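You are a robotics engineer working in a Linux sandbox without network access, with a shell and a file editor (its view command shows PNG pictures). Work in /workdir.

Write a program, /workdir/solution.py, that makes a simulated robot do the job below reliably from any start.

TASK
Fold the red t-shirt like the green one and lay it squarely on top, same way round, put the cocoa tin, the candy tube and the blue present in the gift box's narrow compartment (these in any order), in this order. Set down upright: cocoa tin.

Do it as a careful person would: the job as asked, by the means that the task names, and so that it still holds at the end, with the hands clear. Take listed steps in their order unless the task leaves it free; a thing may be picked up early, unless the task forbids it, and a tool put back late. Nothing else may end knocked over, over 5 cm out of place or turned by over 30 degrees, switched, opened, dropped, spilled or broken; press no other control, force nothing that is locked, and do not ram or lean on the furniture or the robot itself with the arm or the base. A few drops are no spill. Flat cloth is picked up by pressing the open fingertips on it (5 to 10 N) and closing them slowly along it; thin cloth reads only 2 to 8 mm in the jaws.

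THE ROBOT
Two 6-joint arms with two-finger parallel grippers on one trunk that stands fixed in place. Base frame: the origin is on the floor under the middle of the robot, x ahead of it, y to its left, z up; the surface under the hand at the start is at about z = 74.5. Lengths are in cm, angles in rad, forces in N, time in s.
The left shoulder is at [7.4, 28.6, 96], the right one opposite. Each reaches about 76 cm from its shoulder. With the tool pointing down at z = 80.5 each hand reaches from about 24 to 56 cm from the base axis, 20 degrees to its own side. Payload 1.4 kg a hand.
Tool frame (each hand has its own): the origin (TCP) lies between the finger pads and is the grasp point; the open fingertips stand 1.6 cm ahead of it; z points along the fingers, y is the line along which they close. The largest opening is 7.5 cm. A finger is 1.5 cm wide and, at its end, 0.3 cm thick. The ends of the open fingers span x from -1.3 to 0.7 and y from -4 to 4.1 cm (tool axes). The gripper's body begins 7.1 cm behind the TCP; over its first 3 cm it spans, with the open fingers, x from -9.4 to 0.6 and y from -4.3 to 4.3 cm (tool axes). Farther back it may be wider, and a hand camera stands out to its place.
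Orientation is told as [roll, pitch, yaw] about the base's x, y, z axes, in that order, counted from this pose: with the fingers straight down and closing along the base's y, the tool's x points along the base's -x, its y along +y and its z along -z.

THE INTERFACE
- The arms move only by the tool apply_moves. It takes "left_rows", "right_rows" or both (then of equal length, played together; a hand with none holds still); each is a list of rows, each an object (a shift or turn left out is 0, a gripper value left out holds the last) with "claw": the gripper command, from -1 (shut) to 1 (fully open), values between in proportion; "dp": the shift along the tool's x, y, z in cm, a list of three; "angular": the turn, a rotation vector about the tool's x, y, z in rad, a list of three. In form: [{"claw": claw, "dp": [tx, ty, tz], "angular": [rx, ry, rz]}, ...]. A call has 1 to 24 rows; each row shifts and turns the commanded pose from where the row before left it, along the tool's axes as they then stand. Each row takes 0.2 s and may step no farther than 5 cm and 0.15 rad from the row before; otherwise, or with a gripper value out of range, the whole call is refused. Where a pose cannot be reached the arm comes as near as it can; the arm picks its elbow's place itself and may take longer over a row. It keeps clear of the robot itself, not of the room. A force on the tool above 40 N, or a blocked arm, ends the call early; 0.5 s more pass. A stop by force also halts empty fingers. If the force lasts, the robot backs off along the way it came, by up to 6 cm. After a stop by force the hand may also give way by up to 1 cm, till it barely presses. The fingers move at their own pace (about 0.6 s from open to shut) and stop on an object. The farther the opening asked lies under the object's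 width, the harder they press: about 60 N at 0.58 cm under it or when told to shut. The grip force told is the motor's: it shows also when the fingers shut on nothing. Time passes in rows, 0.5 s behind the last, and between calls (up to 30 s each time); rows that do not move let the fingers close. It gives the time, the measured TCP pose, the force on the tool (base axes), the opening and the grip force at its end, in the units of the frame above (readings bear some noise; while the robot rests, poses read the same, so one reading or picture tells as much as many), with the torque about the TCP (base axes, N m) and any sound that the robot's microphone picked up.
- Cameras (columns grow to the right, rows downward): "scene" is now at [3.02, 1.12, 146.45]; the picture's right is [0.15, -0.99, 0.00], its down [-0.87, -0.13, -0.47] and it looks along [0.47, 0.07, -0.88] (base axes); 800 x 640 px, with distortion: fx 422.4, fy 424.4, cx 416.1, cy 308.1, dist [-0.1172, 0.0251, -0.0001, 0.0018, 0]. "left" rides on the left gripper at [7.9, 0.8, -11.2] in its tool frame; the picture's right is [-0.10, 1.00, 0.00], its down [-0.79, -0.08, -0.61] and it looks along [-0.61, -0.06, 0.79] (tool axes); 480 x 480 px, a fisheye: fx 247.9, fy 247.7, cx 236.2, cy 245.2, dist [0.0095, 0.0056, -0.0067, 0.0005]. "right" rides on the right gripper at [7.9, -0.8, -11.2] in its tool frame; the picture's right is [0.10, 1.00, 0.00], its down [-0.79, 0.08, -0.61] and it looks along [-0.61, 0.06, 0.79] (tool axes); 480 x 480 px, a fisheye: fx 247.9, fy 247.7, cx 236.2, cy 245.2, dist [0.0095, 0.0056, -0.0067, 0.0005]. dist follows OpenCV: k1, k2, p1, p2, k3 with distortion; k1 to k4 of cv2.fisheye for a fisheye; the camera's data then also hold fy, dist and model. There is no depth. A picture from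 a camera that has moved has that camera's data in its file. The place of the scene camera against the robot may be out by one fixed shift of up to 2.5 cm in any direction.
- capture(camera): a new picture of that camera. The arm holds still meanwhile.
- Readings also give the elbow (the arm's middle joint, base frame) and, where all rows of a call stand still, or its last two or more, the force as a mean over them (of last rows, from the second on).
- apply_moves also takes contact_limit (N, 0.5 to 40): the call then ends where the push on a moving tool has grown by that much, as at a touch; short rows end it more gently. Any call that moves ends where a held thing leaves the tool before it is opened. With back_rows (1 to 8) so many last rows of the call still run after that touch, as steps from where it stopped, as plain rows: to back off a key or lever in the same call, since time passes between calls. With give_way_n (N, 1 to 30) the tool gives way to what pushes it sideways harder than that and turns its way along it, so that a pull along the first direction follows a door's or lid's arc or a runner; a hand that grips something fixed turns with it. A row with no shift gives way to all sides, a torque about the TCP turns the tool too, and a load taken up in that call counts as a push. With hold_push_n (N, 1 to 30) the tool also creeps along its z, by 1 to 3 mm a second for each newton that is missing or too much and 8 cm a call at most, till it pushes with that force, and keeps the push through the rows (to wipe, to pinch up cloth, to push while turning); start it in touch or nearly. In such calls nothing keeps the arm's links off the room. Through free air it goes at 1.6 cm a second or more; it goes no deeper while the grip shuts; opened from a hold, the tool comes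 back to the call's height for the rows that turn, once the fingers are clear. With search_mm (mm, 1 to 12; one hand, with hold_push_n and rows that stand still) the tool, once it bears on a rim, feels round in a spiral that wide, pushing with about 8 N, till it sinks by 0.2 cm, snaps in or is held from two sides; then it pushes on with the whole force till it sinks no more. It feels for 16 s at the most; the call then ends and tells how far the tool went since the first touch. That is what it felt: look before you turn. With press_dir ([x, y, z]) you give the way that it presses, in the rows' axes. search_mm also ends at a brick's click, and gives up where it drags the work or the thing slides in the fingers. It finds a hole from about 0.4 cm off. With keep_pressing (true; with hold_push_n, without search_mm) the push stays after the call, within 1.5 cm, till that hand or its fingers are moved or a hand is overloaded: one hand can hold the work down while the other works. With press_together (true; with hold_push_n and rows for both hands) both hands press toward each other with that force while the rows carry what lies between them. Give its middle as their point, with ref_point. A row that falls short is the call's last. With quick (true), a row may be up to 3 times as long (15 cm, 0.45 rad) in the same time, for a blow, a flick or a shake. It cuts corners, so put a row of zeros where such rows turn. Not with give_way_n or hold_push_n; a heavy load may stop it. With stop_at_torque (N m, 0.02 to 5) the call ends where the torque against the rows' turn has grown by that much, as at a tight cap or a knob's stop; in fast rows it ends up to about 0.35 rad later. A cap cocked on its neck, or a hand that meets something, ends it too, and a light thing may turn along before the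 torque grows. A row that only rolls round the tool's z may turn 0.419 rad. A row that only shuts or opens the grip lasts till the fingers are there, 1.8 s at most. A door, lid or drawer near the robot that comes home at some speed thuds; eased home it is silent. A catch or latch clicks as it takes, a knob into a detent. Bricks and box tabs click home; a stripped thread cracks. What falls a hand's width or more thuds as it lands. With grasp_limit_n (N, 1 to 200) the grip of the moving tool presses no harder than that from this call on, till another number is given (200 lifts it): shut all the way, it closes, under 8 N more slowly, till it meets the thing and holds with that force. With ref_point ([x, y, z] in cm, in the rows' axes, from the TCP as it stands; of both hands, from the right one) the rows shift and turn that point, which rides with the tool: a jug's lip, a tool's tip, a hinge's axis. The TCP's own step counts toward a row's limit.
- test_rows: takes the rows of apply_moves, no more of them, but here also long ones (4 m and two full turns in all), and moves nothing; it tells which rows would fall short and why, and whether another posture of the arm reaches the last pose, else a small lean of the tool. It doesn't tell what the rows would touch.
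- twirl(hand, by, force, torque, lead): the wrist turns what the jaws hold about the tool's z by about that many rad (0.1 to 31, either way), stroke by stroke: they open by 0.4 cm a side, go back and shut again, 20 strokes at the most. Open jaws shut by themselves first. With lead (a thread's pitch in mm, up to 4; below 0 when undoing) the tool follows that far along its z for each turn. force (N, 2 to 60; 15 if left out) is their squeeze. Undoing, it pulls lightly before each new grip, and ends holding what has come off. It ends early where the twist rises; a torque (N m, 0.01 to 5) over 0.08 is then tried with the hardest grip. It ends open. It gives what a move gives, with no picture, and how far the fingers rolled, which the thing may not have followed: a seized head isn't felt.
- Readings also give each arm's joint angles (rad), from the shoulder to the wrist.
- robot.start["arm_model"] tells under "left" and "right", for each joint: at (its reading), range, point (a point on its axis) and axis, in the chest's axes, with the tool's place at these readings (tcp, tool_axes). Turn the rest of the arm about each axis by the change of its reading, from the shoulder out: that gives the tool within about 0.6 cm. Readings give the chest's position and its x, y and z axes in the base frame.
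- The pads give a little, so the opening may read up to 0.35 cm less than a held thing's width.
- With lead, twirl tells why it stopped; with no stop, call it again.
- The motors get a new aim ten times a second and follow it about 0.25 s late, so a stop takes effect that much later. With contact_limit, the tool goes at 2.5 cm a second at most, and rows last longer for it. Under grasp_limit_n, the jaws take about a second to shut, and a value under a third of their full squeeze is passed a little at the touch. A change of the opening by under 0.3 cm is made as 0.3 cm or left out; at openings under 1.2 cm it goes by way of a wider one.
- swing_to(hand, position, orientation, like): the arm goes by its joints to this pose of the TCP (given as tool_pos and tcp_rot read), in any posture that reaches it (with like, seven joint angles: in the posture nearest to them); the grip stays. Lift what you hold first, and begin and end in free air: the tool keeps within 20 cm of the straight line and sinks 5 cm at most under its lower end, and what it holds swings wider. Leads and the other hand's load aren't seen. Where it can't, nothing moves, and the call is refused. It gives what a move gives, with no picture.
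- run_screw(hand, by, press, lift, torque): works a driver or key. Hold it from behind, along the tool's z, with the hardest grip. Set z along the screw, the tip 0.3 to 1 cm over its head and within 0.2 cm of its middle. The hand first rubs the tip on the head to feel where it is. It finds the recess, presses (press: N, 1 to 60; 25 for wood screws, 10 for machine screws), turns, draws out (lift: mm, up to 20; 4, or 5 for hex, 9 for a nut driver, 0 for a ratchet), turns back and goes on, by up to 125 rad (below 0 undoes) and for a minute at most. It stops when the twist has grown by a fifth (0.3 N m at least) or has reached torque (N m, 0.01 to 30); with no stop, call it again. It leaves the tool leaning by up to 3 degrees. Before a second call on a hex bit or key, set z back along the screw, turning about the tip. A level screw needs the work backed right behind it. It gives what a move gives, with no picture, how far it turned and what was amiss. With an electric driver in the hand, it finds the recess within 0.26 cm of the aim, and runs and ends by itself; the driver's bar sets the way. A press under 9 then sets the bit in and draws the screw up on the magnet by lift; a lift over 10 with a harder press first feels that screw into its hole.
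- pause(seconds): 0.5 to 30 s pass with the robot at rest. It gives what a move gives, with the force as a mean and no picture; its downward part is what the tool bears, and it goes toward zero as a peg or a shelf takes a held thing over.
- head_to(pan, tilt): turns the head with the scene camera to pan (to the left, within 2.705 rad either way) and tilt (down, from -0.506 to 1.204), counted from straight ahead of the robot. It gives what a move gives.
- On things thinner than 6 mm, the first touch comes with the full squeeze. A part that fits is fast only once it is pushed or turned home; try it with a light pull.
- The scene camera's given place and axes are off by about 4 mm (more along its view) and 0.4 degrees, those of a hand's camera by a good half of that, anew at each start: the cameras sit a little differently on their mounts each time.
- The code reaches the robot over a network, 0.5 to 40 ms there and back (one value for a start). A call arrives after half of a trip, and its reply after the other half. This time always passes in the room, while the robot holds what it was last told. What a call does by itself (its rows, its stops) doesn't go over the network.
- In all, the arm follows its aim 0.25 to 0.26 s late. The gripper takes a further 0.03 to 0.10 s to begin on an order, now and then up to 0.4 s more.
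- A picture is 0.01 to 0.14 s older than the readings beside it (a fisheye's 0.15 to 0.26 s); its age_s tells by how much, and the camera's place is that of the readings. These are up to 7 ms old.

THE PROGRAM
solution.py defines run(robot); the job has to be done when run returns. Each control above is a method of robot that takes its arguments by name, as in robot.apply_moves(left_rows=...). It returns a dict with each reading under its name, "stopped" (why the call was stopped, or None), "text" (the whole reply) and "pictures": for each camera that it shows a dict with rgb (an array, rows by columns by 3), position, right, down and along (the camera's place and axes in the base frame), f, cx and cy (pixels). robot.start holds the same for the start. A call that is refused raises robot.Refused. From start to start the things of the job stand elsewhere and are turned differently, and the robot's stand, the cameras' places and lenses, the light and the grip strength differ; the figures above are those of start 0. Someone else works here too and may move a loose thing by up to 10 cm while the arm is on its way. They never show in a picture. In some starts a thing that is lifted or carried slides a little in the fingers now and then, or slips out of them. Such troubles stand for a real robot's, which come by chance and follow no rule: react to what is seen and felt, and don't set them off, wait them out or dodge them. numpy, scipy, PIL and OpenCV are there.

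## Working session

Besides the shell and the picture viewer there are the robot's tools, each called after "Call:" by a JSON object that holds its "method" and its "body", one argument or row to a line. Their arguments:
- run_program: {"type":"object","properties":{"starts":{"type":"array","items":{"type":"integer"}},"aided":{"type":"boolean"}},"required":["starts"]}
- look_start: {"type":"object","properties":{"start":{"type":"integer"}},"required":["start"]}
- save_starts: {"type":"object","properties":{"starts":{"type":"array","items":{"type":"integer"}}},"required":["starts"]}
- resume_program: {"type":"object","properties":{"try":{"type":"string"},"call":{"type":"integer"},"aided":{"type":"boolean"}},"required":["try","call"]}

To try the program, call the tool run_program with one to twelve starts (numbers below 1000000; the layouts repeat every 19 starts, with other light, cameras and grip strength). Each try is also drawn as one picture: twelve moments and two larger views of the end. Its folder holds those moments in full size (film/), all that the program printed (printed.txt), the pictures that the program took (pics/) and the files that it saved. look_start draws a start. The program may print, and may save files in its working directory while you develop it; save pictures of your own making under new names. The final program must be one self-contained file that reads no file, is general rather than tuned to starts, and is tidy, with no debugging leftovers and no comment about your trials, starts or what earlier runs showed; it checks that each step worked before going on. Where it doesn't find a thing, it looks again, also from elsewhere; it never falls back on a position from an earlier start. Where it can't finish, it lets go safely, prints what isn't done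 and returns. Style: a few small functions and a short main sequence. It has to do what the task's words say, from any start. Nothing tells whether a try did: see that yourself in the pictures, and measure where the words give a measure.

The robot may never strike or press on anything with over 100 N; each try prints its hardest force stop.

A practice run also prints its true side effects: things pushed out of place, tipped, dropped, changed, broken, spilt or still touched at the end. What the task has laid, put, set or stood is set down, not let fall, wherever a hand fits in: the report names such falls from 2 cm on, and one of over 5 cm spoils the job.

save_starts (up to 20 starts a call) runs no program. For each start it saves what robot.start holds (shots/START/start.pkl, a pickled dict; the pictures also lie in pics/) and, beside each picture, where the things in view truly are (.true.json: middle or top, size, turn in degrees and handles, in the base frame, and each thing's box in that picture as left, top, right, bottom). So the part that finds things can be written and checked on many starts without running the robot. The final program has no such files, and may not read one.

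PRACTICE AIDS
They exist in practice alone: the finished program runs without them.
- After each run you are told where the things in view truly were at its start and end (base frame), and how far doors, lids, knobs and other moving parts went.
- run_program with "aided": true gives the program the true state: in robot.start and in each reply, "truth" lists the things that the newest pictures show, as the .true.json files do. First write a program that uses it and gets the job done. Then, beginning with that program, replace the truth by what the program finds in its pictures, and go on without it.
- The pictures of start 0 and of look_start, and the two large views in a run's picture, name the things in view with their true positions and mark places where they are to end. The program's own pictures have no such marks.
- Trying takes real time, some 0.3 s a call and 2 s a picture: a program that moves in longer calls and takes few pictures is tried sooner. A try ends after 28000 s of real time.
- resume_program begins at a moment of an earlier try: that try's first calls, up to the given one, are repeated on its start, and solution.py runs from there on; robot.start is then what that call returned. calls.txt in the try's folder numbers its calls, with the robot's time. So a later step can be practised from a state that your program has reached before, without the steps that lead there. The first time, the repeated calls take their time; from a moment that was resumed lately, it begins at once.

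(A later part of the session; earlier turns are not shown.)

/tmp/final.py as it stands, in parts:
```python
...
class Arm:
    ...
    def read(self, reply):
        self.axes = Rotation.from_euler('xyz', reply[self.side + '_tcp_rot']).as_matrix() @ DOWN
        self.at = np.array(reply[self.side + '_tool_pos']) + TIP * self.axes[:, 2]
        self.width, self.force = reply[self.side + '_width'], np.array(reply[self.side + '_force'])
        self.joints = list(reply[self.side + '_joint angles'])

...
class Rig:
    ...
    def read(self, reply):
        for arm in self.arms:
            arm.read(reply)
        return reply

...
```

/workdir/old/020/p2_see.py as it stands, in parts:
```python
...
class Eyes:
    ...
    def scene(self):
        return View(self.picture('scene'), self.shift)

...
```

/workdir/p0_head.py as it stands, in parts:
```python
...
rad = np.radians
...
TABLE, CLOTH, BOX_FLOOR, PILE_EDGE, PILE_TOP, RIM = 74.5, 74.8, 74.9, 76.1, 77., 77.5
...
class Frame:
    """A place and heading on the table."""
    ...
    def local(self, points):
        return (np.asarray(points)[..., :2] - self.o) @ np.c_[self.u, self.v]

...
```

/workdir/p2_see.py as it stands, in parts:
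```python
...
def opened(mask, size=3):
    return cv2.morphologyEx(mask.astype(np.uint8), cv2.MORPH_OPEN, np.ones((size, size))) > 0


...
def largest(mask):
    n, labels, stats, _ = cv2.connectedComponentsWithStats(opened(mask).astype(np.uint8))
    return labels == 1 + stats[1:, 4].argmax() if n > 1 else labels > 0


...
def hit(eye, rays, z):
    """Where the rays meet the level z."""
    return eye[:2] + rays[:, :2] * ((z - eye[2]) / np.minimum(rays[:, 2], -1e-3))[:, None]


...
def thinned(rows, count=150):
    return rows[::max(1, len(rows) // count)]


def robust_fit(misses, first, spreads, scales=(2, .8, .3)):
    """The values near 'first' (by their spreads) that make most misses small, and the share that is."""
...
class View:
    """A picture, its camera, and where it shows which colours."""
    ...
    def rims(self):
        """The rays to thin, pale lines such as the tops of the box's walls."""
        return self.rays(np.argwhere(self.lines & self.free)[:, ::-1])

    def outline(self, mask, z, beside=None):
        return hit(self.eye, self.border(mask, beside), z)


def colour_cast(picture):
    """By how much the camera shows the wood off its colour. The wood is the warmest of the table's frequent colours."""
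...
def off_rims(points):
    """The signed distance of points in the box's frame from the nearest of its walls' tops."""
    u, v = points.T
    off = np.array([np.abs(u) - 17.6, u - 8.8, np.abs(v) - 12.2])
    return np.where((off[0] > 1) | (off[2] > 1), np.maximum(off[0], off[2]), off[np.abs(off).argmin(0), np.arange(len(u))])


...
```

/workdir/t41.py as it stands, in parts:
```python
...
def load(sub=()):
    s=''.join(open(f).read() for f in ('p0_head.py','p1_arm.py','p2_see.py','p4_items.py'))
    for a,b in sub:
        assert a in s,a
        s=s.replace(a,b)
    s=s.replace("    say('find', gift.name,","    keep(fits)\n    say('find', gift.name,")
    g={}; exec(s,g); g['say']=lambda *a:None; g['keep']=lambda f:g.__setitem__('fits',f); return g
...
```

```bash
cd /workdir; for r in 039 041 045; do echo $r; python sum.py $r | cut -c1-75; done; grep -n "skew\|over(" old/041/p3_cloth.py | head -20; cat fin.py; cat dev.py | head -60
```

```text
039
 58 -10.3,  7.6  -9.5, -9.3  10.2, -8.7   9.5,  8.8 n 10.1, 0.3 80.3 | 21.3
 59 -10.0,  9.6 -11.0, -8.7   8.0,-10.3   8.3,  9.1 n  9.1,-0.5 80.4 | 21.5
 60 -10.5,  7.8 -11.4, -8.5   9.6, -7.6   8.4, 10.3 n  9.3,-0.2 80.5 | 22.1
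 61 -12.5,  7.1  -9.6, -9.2   8.4, -9.7   7.8, 10.6 n  9.3, 1.0 80.4 | 20.4
 62 -11.8,  7.2 -11.0,-10.0   9.7,-10.0   7.7,  9.2 n  9.5,-0.3 80.1 | 21.1
 64 -10.1, 10.0 -11.3, -9.6   9.3, -9.8   9.3,  8.7 n 10.5,-0.9 80.2 | 21.2
 65 -11.0,  8.7 -11.8, -9.8   9.6, -8.8   9.6,  7.7 n  9.4,-1.2 80.1 | 21.2
 69 -10.0,  8.3 -12.0, -8.5   8.3,-11.3   9.7,  7.3 n  9.6,-1.6 80.2 | 21.0
 70  -8.9,  8.7 -10.1, -8.9  10.8, -7.5   9.9,  7.6 n  9.7,-1.3 80.8 | 21.3
 72 -11.6,  8.0 -12.1, -9.7   8.1,-11.5   8.0,  9.2 n  9.5,-1.7 80.5 | 21.0
 73 -10.3, 10.5  -9.9, -8.7  10.2, -8.8   9.3,  9.0 n  9.9, 0.2 80.1 | 21.2
 74  -8.3,  9.7 -11.4, -9.1   8.3,-10.2   9.7,  7.7 n 10.1,-1.4 80.9 | 22.2
    -10.3   8.5 -11.2  -9.1   9.4  -9.8   9.3   8.9   9.6  -0.7  80.3
      1.1   1.1   0.9   0.5   0.9   1.2   0.8   1.0   0.4   0.8   0.3
041
 75 -10.7,  7.6 -11.1, -9.2   9.6,-10.5   8.9,  9.2 n 10.1, 0.2 80.8 | 21.4
 76 -10.1,  8.6 -10.2, -9.3   8.6,-10.6   8.5,  9.8 n  9.9, 0.0 80.6 | 20.6
 77 -10.7,  7.6 -10.4, -8.3   8.9, -9.5   8.9,  8.5 n  9.2,-0.8 80.5 | 21.6
 85 -10.2,  8.7 -11.0, -8.7   8.5,-11.3   8.8,  9.3 n  9.4, 0.2 80.3 | 21.0
 86  -9.6,  8.3 -10.1, -9.0   9.0,-10.2   9.2,  8.4 n  9.7,-0.5 81.4 | 21.5
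 87 -10.1,  8.4 -12.0, -9.0   7.4,-11.2   7.9, 10.4 n  9.4,-0.4 80.6 | 21.1
 88  -9.5,  8.7 -11.5, -9.4   9.2, -9.0   9.7,  8.8 n  9.6,-0.3 80.5 | 21.3
 89  -9.9,  7.6 -11.3, -8.1   9.0,-10.4   8.3,  8.9 n  9.4,-1.6 80.5 | 21.6
 90  -9.2,  8.1 -12.1, -9.0   7.6,-11.7   8.5,  7.8 n  9.2,-1.3 80.8 | 21.5
 91 -10.6,  7.5 -11.5, -9.1   8.5, -9.8   9.9,  7.4 n  9.4,-1.8 82.0 | 21.1
 92  -9.2,  9.5 -10.4, -8.7   6.4,-11.8   9.9,  8.2 n  9.8, 0.4 80.5 | 21.1
 93 -10.4,  7.6  -9.5,-11.0   8.5,-10.7   8.9,  7.6 n  9.5,-2.0 80.4 | 22.0
    -10.1   8.2 -11.1  -9.0   8.6 -10.6   8.9   8.7   9.4  -0.5  80.5
      0.5   0.6   0.8   0.7   0.9   0.8   0.6   0.9   0.3   0.8   0.5
045
 78 -10.7,  9.0 -10.6, -8.5   9.0, -9.5   9.4,  9.2 n 10.1, 0.1 80.4 | 21.5
 79  -9.9,  8.8 -11.9, -8.0   7.2,-11.0   8.9,  6.2 n  8.7,-2.7 80.2 | 22.3
 80 -11.4,  9.3 -12.0, -8.0   8.0, -9.7  10.2,  7.1 n  9.5,-1.0 80.2 | 20.8
 81 -11.2,  8.6 -11.4, -9.9   8.7, -8.8   8.4,  9.1 n  9.4,-0.0 80.2 | 21.2
 82 -10.8,  8.5 -10.4, -9.3   9.4,-10.4   8.9,  7.3 n  9.8,-2.4 80.4 | 22.3
 83 -10.8, 11.5 -12.4, -7.7   6.6, -9.4   8.7, 10.1 n  8.7, 0.3 80.5 | 21.8
 84 -10.9,  9.7 -12.0, -8.5   7.8,-10.4   8.9,  7.5 n  9.3,-1.1 80.1 | 21.1
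 85 -10.5,  8.4 -11.8, -8.2   9.4, -9.3   8.5, 10.0 n  9.2,-0.4 80.3 | 21.6
 87 -11.1,  8.1 -12.7, -7.7   7.1,-10.7   8.4,  8.0 n  8.5,-0.3 80.4 | 21.1
 89  -9.6,  9.7 -10.9, -7.2   8.4, -9.3   9.1,  9.5 n 10.1,-0.3 80.5 | 21.7
 90 -11.8,  8.4 -12.5, -9.3   6.5,-11.7   7.6,  8.4 n  8.4,-0.1 80.2 | 21.1
 92  -9.2,  9.6  -9.2, -8.2   9.0, -9.8   9.5,  8.7 n  9.7, 0.0 80.7 | 21.1
    -10.8   8.9 -11.9  -8.2   8.2  -9.8   8.9   8.6   9.4  -0.3  80.3
      0.7   0.9   1.0   0.7   1.0   0.8   0.6   1.2   0.6   0.9   0.2
190:    def over(v, height, slope=0., skew=0.):
196:            hands[arm] = (pile(along[arm] - middle + .1 * sign, v + left + skew * sign, PILE_TOP + height + up) - errors[arm],
214:    rig.travel(lifted(3, 90), lifted(-3, 106), over(5, 32.5), step=2.5, weights=(1, 1, .5))
218:        rig.travel(over(4, 30, 0, .5), over(-3.3, 23, 0, 1), over(-7.3, 18.5, 0, 1), step=1.5, floor=RIM, weights=(1, 1, .5))
224:        rig.travel(over(-3.3, 23.5), over(4, 30), over(5, 32.5), step=2, floor=RIM, weights=(1, 1, .5))
225:    end = over(5, 3, 90)
226:    rig.travel(over(-7, 14.5, 10, 1), over(-5.6, 12, 20, .5), over(-1.6, 8.9, 45), over(2.7, 5.6, 70), end, step=1.5, floor=RIM)
# fin.py out cols scale z files : scene pictures seen from above round the true green shirt (camera calibrated on the box), with its true outline
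# a run folder in place of a file means its last scene picture
import sys,re,pickle,json,glob,os
from tl import *
say=lambda *a:None
exec(open('p0_head.py').read()); exec(open('p2_see.py').read())
out,cols,s,z=sys.argv[1],int(sys.argv[2]),float(sys.argv[3]),float(sys.argv[4]); ims=[]; cal={}
for f in sys.argv[5:]:
    if os.path.isdir(f): f=sorted(glob.glob(f+'/pics/*scene.png'))[-1]
    d=f.split('/pics')[0]; n=int(d.split('start')[1])%19
    T={t['name']:t for t in json.load(open(f'shots/{n}/pics/000_scene.true.json'))['things']}
    G,B=(Frame(T[k]['centre'],rad(T[k]['yaw']+90)) for k in ('folded green t-shirt','flat gift box'))
    if d not in cal:
        v=View(load(sorted(glob.glob(d+'/pics/*scene.png'))[:2][-1])); rays=v.rims()
        rays=thinned(rays[np.abs(off_rims(B.local(hit(v.eye,rays,RIM))))<2.5],400)
        cal[d]=robust_fit(lambda x:off_rims(B.local(hit(v.eye+x,rays,RIM))),[0,0,-1],[2,2,2])[0]
    c=load(f); c['position']=c['position']+cal[d]
    U,V=np.meshgrid(np.arange(16,-16,-1/s),np.arange(15,-15,-1/s),indexing='ij')
    P=G.world(np.stack([U,V],-1)); uv=project(c,np.dstack([P,U*0+z])).astype(np.float32)
    im=cv2.remap(c['rgb'],uv[...,0],uv[...,1],cv2.INTER_CUBIC)[:,:,::-1]; im=np.ascontiguousarray(np.clip(255*(im/255.)**.7*1.1,0,255).astype('uint8'))
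    cv2.rectangle(im,(int((15-9.45)*s),int((16-11.45)*s)),(int((15+9.45)*s),int((16+11.45)*s)),(255,255,0),1)
    cv2.putText(im,d[5:8]+'_'+d[14:]+'/'+f.split('/')[-1][:3],(3,12),0,0.45,(255,255,255),1); ims.append(im)
rows=[np.hstack(ims[i:i+cols]) for i in range(0,len(ims),cols)]; w=max(r.shape[1] for r in rows)
cv2.imwrite(out,np.vstack([np.pad(r,((0,0),(0,w-r.shape[1]),(0,0))) for r in rows]))

def say(*a):
    with open('log.txt', 'a') as f:
        print(*a, file=f)

_read = Rig.read
def _r(self, reply):
    self.last = reply
    return _read(self, reply)
Rig.read = _r

def log(rig, name, arms=None):
    say('%-7s t=%.0f' % (name, rig.last['t']), ' | '.join('%s %s d%s a%s F%s w %.2f' % (
        a.side[0], a.at.round(1), (a.p - a.at).round(1), np.degrees(angles_of(a.axes)).round(), a.force.round(0), a.width) for a in arms or rig.arms))

def truth(r, name):
    return next((t for t in r.get('truth', []) if t['name'].startswith(name)), None)

def shirt_frame(r):
    c = np.array(truth(r, 'red')['own_corners'])[:, :2]
    return Frame((c[0] + c[1]) / 2, heading(c[1] - c[0]) - np.pi / 2)

def true_frame(r, name):
    b = truth(r, name)
    return Frame(b['centre'], rad(b['yaw'] + 90))

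def fr(F):
    return '(%.1f %.1f %.0f°)' % (*F.o, np.degrees(F.yaw))

def snap(rig, *cams):
    rig.robot.pause(seconds=.5)
    for c in cams:
        r = rig.robot.capture(camera=c)
    return r

def tell(rig, F, name=''):
    t = truth(rig.last, 'red') or truth(rig.robot.pause(seconds=.5), 'red')
    if F is None:
        global G0
        F = G0 = true_frame(rig.last, 'folded green') if truth(rig.last, 'folded green') else G0 or true_frame(rig.robot.start, 'folded green')
        name += ' g' + fr(F)
    if t:
        say('TRUE', name, 'corners', F.local(np.array(t['corners'])).round(1).tolist(), 'own', F.local(np.array(t['own_corners'])).round(1).tolist(), 'neck', F.local(np.array(t['neck'])).round(1), 'top', t['top_z'])

G0 = None


import pickle
def dump(rig, name, facts, *cams):
    rig.read(rig.robot.pause(seconds=.5))
    pics = {c: rig.robot.capture(camera=c)['pictures'][c] for c in cams}
    rig.read(rig.robot.pause(seconds=.5))
    t = truth(rig.last, 'red')
    G = true_frame(rig.robot.start, 'folded green')
    with open('dump.pkl', 'ab') as f:
        pickle.dump(dict(name=name, facts=facts, pics=pics, truth=rig.last.get('truth'), G=(G.o, G.yaw), arms=[(a.at, a.axes, a.p, a.width, a.force) for a in rig.arms]), f)
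    log(rig, name); tell(rig, G, name)
    c = G.local(np.array(t['corners']))
    return c[np.argsort((np.arctan2(c[:, 1], c[:, 0]) - np.pi / 2) % (2 * np.pi))]
```

```bash
cd /workdir; ls runs/046_start90 | head; cat runs/046_start90/printed.txt | head -30 | cut -c1-900; python - <<'E'
import json
for t in json.load(open('shots/14/pics/000_scene.true.json'))['things']:
    if 'shirt' in t['name']: print(t)
E
grep "TRUE" runs/046_start90/log.txt | cut -c1-300; cat main5.py; grep -n "def lay" -A22 p3_cloth.py
```

```text
calls.txt
film
film.png
log.txt
pics
printed.txt
solution.py
Not done: the gifts
{'name': 'red t-shirt', 'centre': [54.1, 32.3, 74.7], 'corners': [[31.9, 50.1, 74.7], [30.1, 16.9, 74.7], [64.2, 6.4, 74.8], [66.9, 56.8, 74.8]], 'top_z': 75.3, 'own_corners': [[30.1, 16.9, 74.7], [31.9, 50.1, 74.7], [66.9, 56.8, 74.8], [64.2, 6.4, 74.8]], 'lies_open': 1.0, 'neck': [74.4, 31.2, 74.7], 'box': [180, 204, 396, 359]}
{'name': 'folded green t-shirt', 'centre': [50.0, -12.7, 75.9], 'size': [18.9, 22.9, 2.1], 'yaw': -84.0, 'tilt': 0, 'foot_top_z': [74.9, 77.0], 'box': [492, 229, 600, 342]}
TRUE  corners [[34.9, 25.4], [24.8, 20.8], [24.7, -19.7], [34.8, -24.4]] own [[35.1, -15.8], [39.9, 13.9], [34.9, 25.4], [34.8, -24.4]] neck [43.2  0.5] top 77.3
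TRUE  corners [[34.8, 25.6], [24.7, 20.8], [21.7, -6.6], [44.6, -5.1]] own [[37.9, -4.3], [39.8, 14.0], [34.8, 25.6], [34.3, 7.4]] neck [43.2  0.2] top 79.4
TRUE MID g(50.0 -12.7 6°) corners [[-5.2, 2.9], [-14.2, -7.7], [9.3, -9.1], [11.3, -7.0]] own [[5.6, -6.5], [5.1, -1.7], [-3.7, 2.5], [2.6, -5.2]] neck [ 8.8 -8.7] top 97.1
TRUE MID g(50.0 -12.7 6°) corners [[-11.9, -4.0], [-12.3, -8.2], [10.7, -8.9], [11.4, -6.7]] own [[5.8, -6.5], [7.7, -2.3], [0.8, 1.2], [3.5, -6.2]] neck [ 9.6 -8.5] top 96.8
TRUE MID g(50.0 -12.7 6°) corners [[-11.8, -4.1], [-12.4, -8.5], [10.6, -9.5], [11.4, -6.6]] own [[5.9, -6.4], [7.7, -2.3], [1.2, 0.9], [3.5, -6.0]] neck [ 9.6 -8.3] top 96.9
TRUE LAID g(50.0 -12.7 6°) corners [[-8.8, 6.8], [-12.7, -7.4], [6.0, -11.5], [10.0, 5.7]] own [[5.7, 4.7], [7.7, -2.2], [1.2, 0.9], [2.5, -3.6]] neck [ 8.9 -0.8] top 81.7
TRUE OPEN g(50.0 -12.7 6°) corners [[-8.8, 7.1], [-12.8, -7.7], [6.0, -11.5], [9.2, 7.5]] own [[5.7, 4.7], [7.7, -2.2], [1.2, 0.9], [2.5, -3.6]] neck [ 8.9 -0.7] top 81.8
TRUE OFF g(50.0 -12.7 6°) corners [[-8.8, 7.3], [-12.8, -7.7], [6.0, -11.4], [9.1, 8.1]] own [[5.7, 4.9], [7.7, -2.2], [1.2, 0.9], [2.5, -3.6]] neck [ 8.9 -0.5] top 81.7
TRUE GONE g(50.0 -12.7 6°) corners [[-8.8, 7.3], [-12.8, -7.7], [6.0, -11.5], [9.1, 8.1]] own [[5.7, 4.9], [7.7, -2.2], [1.2, 0.9], [2.5, -3.6]] neck [ 8.9 -0.5] top 81.7
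TRUE PAT g(50.0 -12.7 6°) corners [[-10.7, 7.1], [-12.8, -7.3], [6.2, -11.2], [9.1, 8.4]] own [[5.8, 5.2], [7.6, -2.1], [1.2, 1.0], [2.6, -3.4]] neck [ 8.8 -0.1] top 80.6
TRUE PAT g(50.0 -12.7 6°) corners [[-10.7, 7.1], [-12.8, -7.3], [6.2, -11.2], [9.0, 8.7]] own [[5.8, 5.4], [7.6, -2.0], [1.2, 1.0], [2.5, -3.3]] neck [8.7 0.1] top 80.5
TRUE PAT g(50.0 -12.7 6°) corners [[8.8, 9.1], [-10.7, 7.1], [-12.7, -7.2], [6.2, -11.1]] own [[5.5, 5.5], [7.6, -2.0], [1.2, 1.1], [2.5, -3.3]] neck [8.8 0.2] top 80.4
TRUE PAT g(50.0 -12.7 6°) corners [[8.8, 9.2], [-10.6, 6.9], [-12.6, -7.3], [6.3, -11.1]] own [[5.6, 5.4], [7.7, -2.0], [1.2, 1.1], [2.6, -3.2]] neck [9.1 0.4] top 80.5
TRUE PAT g(50.0 -12.7 6°) corners [[8.9, 9.1], [-10.6, 6.9], [-12.5, -7.4], [6.3, -11.2]] own [[5.6, 5.4], [7.7, -2.0], [1.3, 1.0], [2.6, -3.3]] neck [9.1 0.2] top 80.5
TRUE PAT g(50.0 -12.7 6°) corners [[8.8, 9.1], [-10.6, 6.9], [-12.6, -7.5], [6.2, -11.3]] own [[5.6, 5.4], [7.7, -2.1], [1.2, 1.0], [2.5, -3.3]] neck [9.  0.2] top 80.5
TRUE PAT g(50.0 -12.7 6°) corners [[8.8, 9.1], [-10.7, 6.8], [-12.6, -7.5], [6.2, -11.3]] own [[5.6, 5.4], [7.7, -2.1], [1.2, 1.0], [2.5, -3.3]] neck [9.  0.2] top 80.5
TRUE PAT g(50.0 -12.7 6°) corners [[8.8, 9.1], [-10.8, 6.9], [-12.6, -7.5], [6.2, -11.3]] own [[5.6, 5.4], [7.7, -2.1], [1.2, 1.0], [2.5, -3.3]] neck [9.  0.2] top 80.3
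TRUE PAT g(50.0 -12.7 6°) corners [[8.7, 9.2], [-10.8, 7.0], [-12.6, -7.5], [6.2, -11.2]] own [[5.5, 5.5], [7.6, -2.1], [1.2, 1.0], [2.5, -3.3]] neck [8.9 0.3] top 80.3
TRUE PAT g(50.0 -12.7 6°) corners [[8.7, 9.2], [-11.0, 6.9], [-12.6, -7.5], [6.2, -11.2]] own [[5.5, 5.5], [7.6, -2.1], [1.2, 1.1], [2.5, -3.3]] neck [8.9 0.3] top 80.3
TRUE END g(50.0 -12.7 6°) corners [[8.7, 9.2], [-11.0, 6.9], [-12.7, -7.5], [6.2, -11.2]] own [[5.5, 5.5], [7.6, -2.1], [1.2, 1.1], [2.5, -3.3]] neck [8.9 0.3] top 80.3


# ---------------------------------------------------------------- the job

def retried(step, rig, eyes, *facts):
    """Runs a step of the folding; after trouble it lets go and begins that step anew, with a fresh look."""
    for _ in range(2):
        try:
            return step(rig, eyes, *facts)
        except Trouble as trouble:
            log(rig, 'RETRY'); say(trouble)
            rig.let_go()
    return step(rig, eyes, *facts)


def run(robot):
    rig = Rig(robot)
    eyes = Eyes(rig)
    G = true_frame(robot.start, 'folded green'); say('true', fr(shirt_frame(robot.start)), fr(true_frame(robot.start, 'flat gift')), fr(G))
    undone = ['the red t-shirt', 'the gifts']
    try:
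        eyes.look(lambda view: survey(eyes, view))
        upper = retried(half_fold, rig, eyes)
        upper = retried(side_fold, rig, eyes, upper)
        pile = retried(lay, rig, eyes, upper)
        pat(rig, pile)
        off, box = eyes.look(lambda view: (check_shirt(view, pile), find_box(view, pile.shifted(4.9 * pile.u))))
        rig.read(robot.pause(seconds=.5)); tell(rig, None, 'END')
        undone = [f'the red t-shirt (an edge is {off:.1f} cm off)'] * int(off > 2.5) + ['the gifts']
    except (Trouble, robot.Refused) as trouble:
        log(rig, 'TROUBLE'); say(trouble)
        print('Stopped:', trouble)
        rig.let_go()
    print('Not done: ' + ', '.join(undone) if undone else 'Done.')
239:def lay(rig, eyes, upper):
240-    """Lays the shirt on the pile, its open side first and its front over that. Gives the pile for the right hand."""
241-    say('expect', fr(upper))
242-    (upper, outline), (box, pile) = eyes.look(lambda view: (find_upper(view, upper, TABLE + 1.5), find_pile(view)))
243-    tell(rig, upper)
244-    fold = Fold(rig, upper, outline, pile)
245-    take_fold(rig, eyes, fold)
246-    land_sleeve(rig, eyes, fold, box)
247-    over, end = fold.over, fold.over(5.5, 3, 90)
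248-    rig.travel(over(-6.4, 14.5, 10, 1.1), over(-5, 12, 20, .6), over(-1, 8.9, 45), over(3.2, 5.6, 70), end, step=1.5, floor=RIM)
249-    rig.settle({arm: p + xyz(pile.u * ((arm.at - p)[:2] @ pile.u), 0) for arm, (p, _) in end.items()})
250-    rig.read(rig.robot.pause(seconds=1))
251-    log(rig, 'laid'); tell(rig, None, 'LAID')
252-    rig.shift({arm: (arm.at[2] + 1 - arm.p[2]) * UP for arm in rig.arms}, step=.6, gap=3.6)
253-    log(rig, 'open'); tell(rig, None, 'OPEN')
254-    rig.shift({arm: xyz(2.8 * pile.v, .8) for arm in rig.arms})
255-    log(rig, 'off'); tell(rig, None, 'OFF')
256-    eyes.shift[:2] -= fold.errors[rig.R][:2]
257-    return pile.shifted(-fold.errors[rig.R][:2])
258-
259-
260-def pat(rig, pile):
261-    """Tips the left fold outward, then presses both side folds flat."""
```

```bash
cd /workdir; cat > mid.py <<'E'
import sys,glob,re,json,numpy as np
rows=[]
def cs(l,key='corners'):
    return np.array(json.loads(re.search(key+r' (\[\[.*?\]\])',l)[1]))
def order(c): return c[np.argsort((np.arctan2(c[:,1],c[:,0])-np.pi/2)%(2*np.pi))]
for r in sys.argv[1:]:
  for d in sorted(glob.glob(f'runs/{r}_*'),key=lambda d:int(d.split('start')[1])):
    L=open(d+'/log.txt').read().splitlines(); n=int(d.split('start')[1])
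    mids=[l for l in L if l.startswith('TRUE MID')]; laid=[l for l in L if l.startswith('TRUE LAID')]; end=[l for l in L if l.startswith('TRUE END')]
    if not(mids and laid and end): continue
    m=cs(mids[-1],'own'); la=order(cs(laid[-1])); e=order(cs(end[-1])); o=cs(laid[-1],'own')
    neck=np.array(re.search(r'neck \[(.*?)\]',laid[-1])[1].split(),float)
    nm=np.array(re.search(r'neck \[(.*?)\]',mids[-1])[1].split(),float)
    t=[l for l in L if l.startswith('off') or 'tilt' in l]
    print(r,n,n%19,len(mids),'hem',m[1],'tip',m[2],'| laid hem',o[1],'tip',o[2],'neck',neck,'| FR',e[2],'NR',e[1],'FL',e[3][1],'NL',e[0][1])
    rows.append(np.r_[m[1],m[2],o[1],o[2],neck,e.ravel(),nm])
A=np.array(rows); np.save('/tmp/mid.npy',A)
names='hu hv tu tv lhu lhv ltu ltv nu nv NLu NLv NRu NRv FRu FRv FLu FLv mnu mnv'.split()
C=np.corrcoef(A.T)
for k in (15,13,17,11,9): print(names[k],' '.join('%s %.2f'%(names[j],C[k,j]) for j in range(len(names)) if j!=k and abs(C[k,j])>.3))
E
python mid.py 045 046 041 039 | sed 's/  */ /g' | cut -c1-190; grep -v TRUE runs/046_start90/log.txt | cut -c1-220 | tail -22
```

```text
045 78 2 1 hem [ 5.2 -2.3] tip [2.4 2.7] | laid hem [ 7.5 -3.9] tip [2.3 2.7] neck [9.8 0.3] | FR [ 9. -9.5] NR [-10.6 -8.5] FL 9.2 NL 9.0
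045 79 3 1 hem [7.4 0. ] tip [0.3 4.4] | laid hem [7.6 0. ] tip [0.3 4.5] neck [ 9.1 -2.1] | FR [ 7.2 -11. ] NR [-11.9 -8. ] FL 6.2 NL 8.8
045 80 4 1 hem [ 7.9 -3.2] tip [0.2 2.9] | laid hem [ 7.6 -3.2] tip [0.2 3. ] neck [ 9. -1.2] | FR [ 8. -9.7] NR [-12. -8.] FL 7.1 NL 9.3
045 81 5 1 hem [ 8.4 -3.4] tip [2.4 1.5] | laid hem [ 8.3 -3.7] tip [2.3 1.6] neck [9.5 0.1] | FR [ 8.7 -8.8] NR [-11.4 -9.9] FL 9.1 NL 8.6
045 82 6 2 hem [ 8.4 -2.5] tip [-0.9 3.4] | laid hem [ 7.3 -1.4] tip [-0.9 3.4] neck [10.3 -1.9] | FR [ 9.4 -10.4] NR [-10.4 -9.3] FL 7.3 NL 8.5
045 83 7 2 hem [ 7.3 -2.3] tip [-1.6 3.9] | laid hem [ 7.4 -1.9] tip [-1.6 4. ] neck [ 8.8 -1.3] | FR [ 6.6 -9.4] NR [-12.4 -7.7] FL 10.1 NL 11.5
045 84 8 1 hem [ 8.2 -3.3] tip [-0.4 3.9] | laid hem [ 8.1 -2.5] tip [-0.4 4. ] neck [ 9.2 -1.6] | FR [ 7.8 -10.4] NR [-12. -8.5] FL 7.5 NL 9.7
045 85 9 2 hem [ 9.4 -4.1] tip [1.2 4.3] | laid hem [ 7.7 -3.9] tip [1. 4.4] neck [ 9.5 -1.5] | FR [ 9.4 -9.3] NR [-11.8 -8.2] FL 10.0 NL 8.4
045 87 11 2 hem [ 7.6 -2.1] tip [1.8 3. ] | laid hem [ 7.5 -1.6] tip [1.9 3.4] neck [ 9.2 -1. ] | FR [ 7.1 -10.7] NR [-12.7 -7.7] FL 8.0 NL 8.1
045 89 13 1 hem [ 9.2 -1.2] tip [-0.1 4.8] | laid hem [ 9.2 -1.2] tip [-0.1 4.9] neck [ 9.9 -1.2] | FR [ 8.4 -9.3] NR [-10.9 -7.2] FL 9.5 NL 9.7
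045 90 14 2 hem [ 8.9 -5.6] tip [1.4 0.6] | laid hem [ 8.7 -5.2] tip [1.4 0.6] neck [ 8.6 -0.6] | FR [ 6.5 -11.7] NR [-12.5 -9.3] FL 8.4 NL 8.4
045 92 16 2 hem [ 9.1 -4.7] tip [3. 0.] | laid hem [ 9.3 -4.4] tip [3. 0.] neck [ 9.8 -0.1] | FR [ 9. -9.8] NR [-9.2 -8.2] FL 8.7 NL 9.6
046 79 3 1 hem [ 8.8 -3.7] tip [1.8 2.7] | laid hem [ 8.8 -3.4] tip [1.8 2.8] neck [ 9.9 -1.7] | FR [ 8.6 -10.3] NR [-12. -7.9] FL 7.5 NL 9.0
046 80 4 2 hem [ 6.6 -2.3] tip [-0. 3.7] | laid hem [ 6.6 -1.7] tip [-0.1 3.8] neck [ 9.7 -0.4] | FR [ 8.1 -9.2] NR [-11.2 -7. ] FL 9.8 NL 8.5
046 82 6 1 hem [ 9. -1.8] tip [0.3 2.9] | laid hem [ 9.2 -1.3] tip [0.2 3. ] neck [10.3 -0.2] | FR [11.4 -6.4] NR [-10.2 -9.8] FL 9.3 NL 9.7
046 83 7 2 hem [ 9.6 -2.9] tip [0.9 3.6] | laid hem [ 9.5 -2.5] tip [1. 3.8] neck [9. 0.] | FR [ 8.3 -10. ] NR [-11.5 -8.3] FL 8.5 NL 10.9
046 84 8 1 hem [10. -3.6] tip [2. 2.7] | laid hem [ 9.9 -3.6] tip [2. 2.9] neck [ 9.9 -1.1] | FR [ 8.9 -10. ] NR [-10.2 -8.8] FL 8.6 NL 8.8
046 86 10 1 hem [ 5.4 -1.7] tip [2. 5.2] | laid hem [ 4.7 -2.2] tip [2. 5.4] neck [10.4 -0.5] | FR [10. -8.9] NR [-10.1 -7.9] FL 8.6 NL 9.0
046 87 11 2 hem [ 7.7 -3.3] tip [2.8 0.5] | laid hem [ 7.2 -3.2] tip [2.7 0.6] neck [ 9.6 -0.2] | FR [ 7.5 -9.7] NR [-11.4 -9. ] FL 8.8 NL 10.8
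046 88 12 2 hem [ 9. -6.] tip [0.2 2.5] | laid hem [ 9.5 -5.6] tip [0.3 2.5] neck [ 9.5 -0.8] | FR [ 7.4 -10.7] NR [-11. -8.7] FL 7.8 NL 9.6
046 90 14 3 hem [ 7.7 -2.3] tip [1.2 0.9] | laid hem [ 7.7 -2.2] tip [1.2 0.9] neck [ 8.9 -0.8] | FR [ 6.2 -11.2] NR [-12.7 -7.5] FL 9.2 NL 6.9
046 91 15 1 hem [ 8.6 -4.1] tip [0.1 2.2] | laid hem [ 8.5 -4.1] tip [0.1 2.3] neck [ 9.4 -0.8] | FR [ 9.4 -8.7] NR [-10.8 -8.5] FL 8.6 NL 10.2
046 92 16 3 hem [ 8.6 -2.1] tip [2.5 0.9] | laid hem [ 8.7 -1.9] tip [2.6 1.2] neck [10. -0.7] | FR [ 8. -11.1] NR [-11.6 -7.7] FL 8.3 NL 9.6
046 93 17 1 hem [ 7.9 -3.5] tip [-0.7 3.2] | laid hem [ 7.8 -3.3] tip [-0.7 3.2] neck [ 9.7 -0.5] | FR [ 8.9 -9.9] NR [-12.3 -8.7] FL 7.7 NL 10.3
041 75 18 2 hem [ 9.4 -6.3] tip [2.7 0.6] | laid hem [ 9.4 -6. ] tip [2.8 0.7] neck [9.7 0.3] | FR [ 9.6 -10.5] NR [-11.1 -9.2] FL 9.2 NL 7.6
041 76 0 2 hem [ 8.9 -4.1] tip [1.5 2.8] | laid hem [ 8.8 -3.9] tip [1.5 2.8] neck [9.5 0.1] | FR [ 8.6 -10.6] NR [-10.2 -9.3] FL 9.8 NL 8.6
041 77 1 2 hem [ 8.7 -5. ] tip [0.7 1.4] | laid hem [ 8.6 -4.9] tip [0.6 1.4] neck [ 9.3 -1.5] | FR [ 8.9 -9.5] NR [-10.4 -8.3] FL 8.5 NL 7.6
041 85 9 2 hem [ 8.6 -4.8] tip [3.4 2.1] | laid hem [ 8.7 -5.9] tip [3.4 2.1] neck [9.4 0.2] | FR [ 8.5 -11.3] NR [-11. -8.7] FL 9.3 NL 8.7
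041 86 10 2 hem [ 6.3 -2.8] tip [1.9 3.8] | laid hem [ 7.1 -3.3] tip [1.8 3.9] neck [ 9.4 -0.9] | FR [ 9. -10.2] NR [-10.1 -9. ] FL 8.4 NL 8.3
041 87 11 2 hem [ 7.4 -4.1] tip [2.8 0.7] | laid hem [ 7.8 -3.7] tip [2.8 0.8] neck [ 9.3 -1.2] | FR [ 7.4 -11.2] NR [-12. -9.] FL 10.4 NL 8.4
041 88 12 1 hem [ 8.3 -5.7] tip [-1.5 2.3] | laid hem [ 8.5 -4.8] tip [-1.5 2.4] neck [ 9.5 -0.7] | FR [ 9.2 -9. ] NR [-11.5 -9.4] FL 8.8 NL 8.7
041 89 13 1 hem [ 6.9 -3.1] tip [1. 5.] | laid hem [ 4.8 -1.2] tip [1. 5.2] neck [ 9.5 -2.2] | FR [ 9. -10.4] NR [-11.3 -8.1] FL 8.9 NL 7.6
041 90 14 2 hem [ 8.7 -4.7] tip [0.9 0.8] | laid hem [ 8.7 -4.3] tip [0.9 0.8] neck [ 9.1 -1.4] | FR [ 7.6 -11.7] NR [-12.1 -9. ] FL 7.8 NL 8.1
041 91 15 1 hem [ 6.6 -2.3] tip [0.4 2.8] | laid hem [ 6.7 -2. ] tip [0.4 2.9] neck [ 9.1 -1.9] | FR [ 8.5 -9.8] NR [-11.5 -9.1] FL 7.4 NL 7.5
041 92 16 2 hem [ 5.6 -4.7] tip [ 2.5 -1.4] | laid hem [ 5.9 -4.8] tip [ 2.5 -1.3] neck [9.8 0.2] | FR [ 6.4 -11.8] NR [-10.4 -8.7] FL 8.2 NL 9.5
041 93 17 1 hem [ 5.1 -3.3] tip [0.8 2.7] | laid hem [ 4.8 -2.8] tip [0.7 2.8] neck [ 9.5 -1.6] | FR [ 8.5 -10.7] NR [ -9.5 -11. ] FL 7.6 NL 7.6
039 58 1 1 hem [ 9.3 -4.1] tip [1.1 1.8] | laid hem [ 9.4 -4.1] tip [1. 1.8] neck [10. -0.3] | FR [10.2 -8.7] NR [-9.5 -9.3] FL 8.8 NL 7.6
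039 59 2 1 hem [ 8.3 -5.1] tip [-0.3 3.8] | laid hem [ 7. -4.1] tip [-0.4 3.8] neck [ 9.4 -1.1] | FR [ 8. -10.3] NR [-11. -8.7] FL 9.1 NL 9.6
039 60 3 2 hem [ 8.5 -2. ] tip [-0.5 5.2] | laid hem [ 8.6 -2.3] tip [-0.5 5.3] neck [ 9.5 -0.8] | FR [ 9.6 -7.6] NR [-11.4 -8.5] FL 10.3 NL 7.8
039 61 4 2 hem [ 7.4 -2.7] tip [0.5 3.3] | laid hem [ 7.4 -2.7] tip [0.5 3.3] neck [ 9.2 -0.2] | FR [ 8.4 -9.7] NR [-9.6 -9.2] FL 10.6 NL 7.1
039 62 5 1 hem [ 9.6 -4. ] tip [2.2 1.9] | laid hem [ 9.4 -4.3] tip [2.1 2. ] neck [9.6 0. ] | FR [ 9.7 -10. ] NR [-11. -10.] FL 9.2 NL 7.2
039 64 7 2 hem [ 8.5 -2.6] tip [-0.4 3.2] | laid hem [ 8.7 -2.5] tip [-0.5 3.3] neck [10.5 -1.4] | FR [ 9.3 -9.8] NR [-11.3 -9.6] FL 8.7 NL 10.0
039 65 8 1 hem [ 7.2 -2.7] tip [-0.9 2. ] | laid hem [ 7.5 -2.7] tip [-1.1 2.1] neck [ 9.3 -0.5] | FR [ 9.6 -8.8] NR [-11.8 -9.8] FL 7.7 NL 8.7
039 69 12 2 hem [ 8.4 -7.2] tip [-1. 1.7] | laid hem [ 8.4 -7. ] tip [-0.9 1.7] neck [ 9.7 -2.1] | FR [ 8.3 -11.3] NR [-12. -8.5] FL 7.3 NL 8.3
039 70 13 1 hem [ 8.4 -1.9] tip [-0.4 4.2] | laid hem [ 8.9 -1.7] tip [-0.4 4.3] neck [ 9.9 -1.7] | FR [10.8 -7.5] NR [-10.1 -8.9] FL 7.6 NL 8.7
039 72 15 1 hem [ 8.3 -5.4] tip [1.3 1.5] | laid hem [ 8.1 -4.8] tip [1.4 1.8] neck [ 9.3 -1.7] | FR [ 8.1 -11.5] NR [-12.1 -9.7] FL 9.2 NL 8.0
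039 73 16 2 hem [ 9.5 -5. ] tip [ 4.4 -1. ] | laid hem [ 9.6 -5.5] tip [ 4.4 -1. ] neck [10.3 0.1] | FR [10.2 -8.8] NR [-9.9 -8.7] FL 9.0 NL 10.5
039 74 17 1 hem [ 8.6 -2.2] tip [-0.5 3.7] | laid hem [ 8.6 -2. ] tip [-0.5 3.8] neck [10. -1.4] | FR [ 8.3 -10.2] NR [-11.4 -9.1] FL 7.7 NL 9.7
FRv hv 0.36 tv 0.35 ltv 0.35 nu 0.37 NRu 0.36 FRu 0.74 mnv 0.43
NRv FRu -0.33
FLv nv 0.45 FLu -0.51
NLv FLu 0.38
nv tu 0.51 tv -0.42 lhv -0.33 ltu 0.51 ltv -0.42 NRu 0.32 FLv 0.45
   widths [0.66]
fix right [-0.9 -0.7  0.5] [3. 2. 2.] 0.68 213
off -3.9 tilt 0.0
fix right [-1.  -0.6  0.4] [3. 1. 2.] 0.67 217
off -1.2 tilt 1.4
fix right [-0.9 -0.5  0.3] [3. 1. 2.] 0.59 206
off -1.3 tilt 1.4
laid    t=156 l [53.8 -6.4 80.9] d[ 0.4  0.8 -2.1] a[  5.   3. -48.] F[-1. -0.  3.] w 0.78 | r [41.3 -7.9 80.5] d[-0.4 -0.1 -0.6] a[ 25.  37. -23.] F[ 0. -2.  2.] w 0.62
open    t=158 l [53.4 -5.8 80.6] d[0.8 0.3 1.3] a[  6.   1. -47.] F[-2.  0. -1.] w 3.59 | r [40.7 -8.5 80.3] d[0.2 0.4 1.2] a[ 26.  34. -23.] F[-0. -2. -2.] w 3.63
off     t=159 l [53.6 -3.  81.1] d[0.3 0.2 1.6] a[  7.   1. -46.] F[ 6. -2. -2.] w 3.59 | r [41.  -5.  82.6] d[-0.4 -0.2 -0.3] a[ 26.  36. -23.] F[-1. -3.  0.] w 3.63
pat     t=168 r [42.6 -6.3 78.7] d[-1.2 -0.3 -2.3] a[ 7. 19. -0.] F[-1. -1.  7.] w 2.03
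pat     t=173 r [49.2 -5.2 78.5] d[-1.4 -0.6 -2.5] a[ 8. 19.  0.] F[0. 0. 6.] w 2.03
pat     t=179 r [55.8 -4.5 78.5] d[-1.6 -0.5 -3. ] a[ 8. 21.  0.] F[-6. -4.  4.] w 2.03
pat     t=184 r [ 56.9 -17.1  78.2] d[-1.3  0.  -2.5] a[ 6. 18. -0.] F[-0.  0.  6.] w 2.03
pat     t=188 r [ 50.7 -18.   78.3] d[-1.5  0.  -2.1] a[ 7. 19. -0.] F[ 0. -0.  4.] w 2.03
pat     t=193 r [ 43.8 -18.6  78.2] d[-1.5 -0.2 -1.6] a[ 7. 19. -0.] F[ 1. -1.  5.] w 2.03
pat     t=197 r [ 41.9 -12.2  78. ] d[-0.8 -0.5 -1.4] a[ 8. 18. -0.] F[0. 0. 4.] w 2.03
pat     t=201 r [41.9 -8.1 78.5] d[-1.2 -0.7 -2. ] a[ 8. 19.  0.] F[-0. -1.  6.] w 2.03
pat     t=206 r [46.1 -5.5 78.5] d[-1.3 -0.6 -2.3] a[ 8. 19. -0.] F[ 0. -1.  4.] w 2.03
pat     t=210 r [41.8 -5.8 78.5] d[-1.3 -0.6 -2.1] a[ 8. 19.  0.] F[-1. -0.  4.] w 2.03
edges [-12.8   8.9 -10.7  10. ]
box [ 54.79 -10.74   0.11] 0.78
```

```bash
cd /workdir; cat > ext.py <<'E'
# ext.py RUN... : extents of the red packet in the true green frame, from the last scene picture (camera calibrated on the box)
import sys,re,pickle,json,glob,os
from tl import *
say=lambda *a:None
exec(open('p0_head.py').read()); exec(open('p2_see.py').read())
verbose='-v' in sys.argv
for r in [a for a in sys.argv[1:] if a!='-v']:
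  rows=[]
  for d in sorted(glob.glob(f'runs/{r}_*'),key=lambda d:int(d.split('start')[1])):
    n=int(d.split('start')[1]); fs=sorted(glob.glob(d+'/pics/*scene.png'))
    T={t['name']:t for t in json.load(open(f'shots/{n%19}/pics/000_scene.true.json'))['things']}
    G,B=(Frame(T[k]['centre'],rad(T[k]['yaw']+90)) for k in ('folded green t-shirt','flat gift box'))
    cast=colour_cast(load(fs[0]))
    v=View(load(fs[:2][-1]),cast); rays=v.rims()
    rays=thinned(rays[np.abs(off_rims(B.local(hit(v.eye,rays,RIM))))<2.5],400)
    cal=robust_fit(lambda x:off_rims(B.local(hit(v.eye+x,rays,RIM))),[0,0,-1],[2,2,2])[0]
    v=View(load(fs[-1]),cast,cal)
    rays=v.rims(); rays=thinned(rays[np.abs(off_rims(B.local(hit(v.eye,rays,RIM))))<2.5],400)
    v.eye[:2]+=robust_fit(lambda x:off_rims(B.local(hit(v.eye+[*x,0],rays,RIM))),[0,0],[1,1])[0]
    p=G.local(v.outline(largest(opened(v.red&~v.brown|v.red,3)),78.3)); p=p[(p[:,0]<13.2)&(np.abs(p[:,1])<13.5)]
    u,w=p.T
    side=lambda s:np.polyfit(u[(s*w>6)&(np.abs(u+1)<7)],w[(s*w>6)&(np.abs(u+1)<7)],1)
    l,rr=side(1),side(-1)
    c,sz,a=cv2.minAreaRect(p.astype(np.float32)); a=(a+45)%90-45
    row=[u.min(),u.max(),w.min(),w.max(),np.ptp(u),np.ptp(w),rr[1],l[1],np.degrees(rr[0]),np.degrees(l[0]),a,min(sz),cv2.contourArea(cv2.convexHull(p.astype(np.float32)))/np.prod(sz)*10]
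    rows.append(row)
    if verbose: print('%4d'%n,' '.join('%5.1f'%x for x in row))
  print(r,'  umin  umax  vmin  vmax   len   wid  Rmid  Lmid  Rang  Lang  rect rectw fill')
  for f in (np.mean,np.std): print('    ',' '.join('%5.1f'%x for x in f(rows,0)))
E
python ext.py 039 041 045; python ext.py -v 046
```

```text
039   umin  umax  vmin  vmax   len   wid  Rmid  Lmid  Rang  Lang  rect rectw fill
     -11.9  11.2 -10.4  10.5  23.1  20.8 -10.1  10.0  -1.3   0.9  -0.5  20.7   9.1
       0.5   0.7   0.9   0.6   0.8   0.8   0.9   0.6   3.3   4.4   2.6   0.4   0.1
041   umin  umax  vmin  vmax   len   wid  Rmid  Lmid  Rang  Lang  rect rectw fill
     -11.7  10.8 -10.7  10.1  22.5  20.8 -10.3   9.7  -3.1   1.2  -1.3  20.8   9.1
       0.5   0.3   0.6   0.4   0.6   0.7   0.5   0.4   2.5   3.2   2.8   0.6   0.2
045   umin  umax  vmin  vmax   len   wid  Rmid  Lmid  Rang  Lang  rect rectw fill
     -11.7  10.6 -10.2  10.4  22.3  20.6  -9.8  10.0  -3.4  -2.4  -2.2  20.3   9.3
       0.6   0.8   0.9   0.7   0.6   0.7   0.8   0.7   3.0   2.7   2.8   0.7   0.1
  79 -12.1  10.2 -10.4   9.8  22.4  20.2 -10.0   8.9  -5.8  -6.8  -5.1  19.4   9.5
  80 -12.3  10.6  -9.7  10.9  22.9  20.5  -9.4  10.7  -1.7   1.8  -2.8  20.6   9.3
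  82 -10.8  12.0 -10.5  10.7  22.7  21.2 -10.1  10.4   3.0   1.8   2.7  20.8   9.3
  83 -11.7  11.2 -10.3  11.7  22.9  22.0  -9.8  10.7  -4.3  -9.1  -3.7  21.2   8.9
  84 -11.1  11.1 -10.8   9.9  22.3  20.6 -10.5   9.4  -2.6  -3.5  -2.0  20.3   9.3
  86 -10.5  11.1  -9.3  10.1  21.5  19.4  -9.1   9.8  -0.7  -0.4  -1.2  19.3   9.5
  87 -11.7  10.2 -10.3  11.6  22.0  21.9  -9.9  11.3  -4.8  -3.0  -2.2  21.7   9.3
  88 -11.7  10.1 -11.0  10.6  21.8  21.6 -10.5  10.1  -3.6  -4.5  -2.4  21.2   9.3
  90 -12.7   9.6 -11.1  10.1  22.3  21.2 -10.5   9.6  -7.9   4.9  -1.6  21.2   8.7
  91 -11.7  10.8 -10.8  10.6  22.5  21.4 -10.6  10.1  -1.9  -4.7   0.7  21.5   9.3
  92 -12.0  10.9 -11.1  10.2  22.9  21.3 -10.2   9.2  -8.6  -8.9  -7.8  19.6   9.3
  93 -12.8  10.5 -10.5  11.1  23.3  21.7 -10.4  10.0  -0.3  -8.9  -9.1  21.6   9.0
046   umin  umax  vmin  vmax   len   wid  Rmid  Lmid  Rang  Lang  rect rectw fill
     -11.8  10.7 -10.5  10.6  22.4  21.1 -10.1  10.0  -3.3  -3.5  -2.9  20.7   9.2
       0.7   0.6   0.5   0.6   0.5   0.7   0.5   0.7   3.1   4.5   3.2   0.8   0.2
```

```bash
cd /workdir; mkdir -p old/046; cp p*.py main*.py old/046/; grep -h "^more\|more " runs/046_*/log.txt | cut -c1-100 | head -12; sed -n 125,284p p3_cloth.py | grep -n "say\|log(\|tell(\|snap(" | cut -c1-170
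```

```text
more 5.4
more 4.3
more 5.5
more 3.9
more 6.7
more 2.7
more 5.8
more 5.7
more 3.7
more 6.1
more 5.8
more 3.4
11:        say('RETRY no look at the fold')
19:    tell(rig, upper)
30:    say('drag', round(drag, 1))
37:    say('more', round(more, 1)); log(rig, 'half', [L])
41:    log(rig, 'there', [L])
58:        say('near %.1f edge v %.1f..%.1f' % (near, self.line(near), self.line(42)))
108:        say('off', round(off, 1), 'tilt', round(fold.tilt, 1)); tell(rig, None, 'MID')
117:    say('expect', fr(upper))
119:    tell(rig, upper)
127:    log(rig, 'laid'); tell(rig, None, 'LAID')
129:    log(rig, 'open'); tell(rig, None, 'OPEN')
131:    log(rig, 'off'); tell(rig, None, 'OFF')
141:    tell(rig, None, 'GONE')
148:        log(rig, 'pat', [R])
150:        tell(rig, None, 'PAT')
159:    say('edges', edges.round(1))
```

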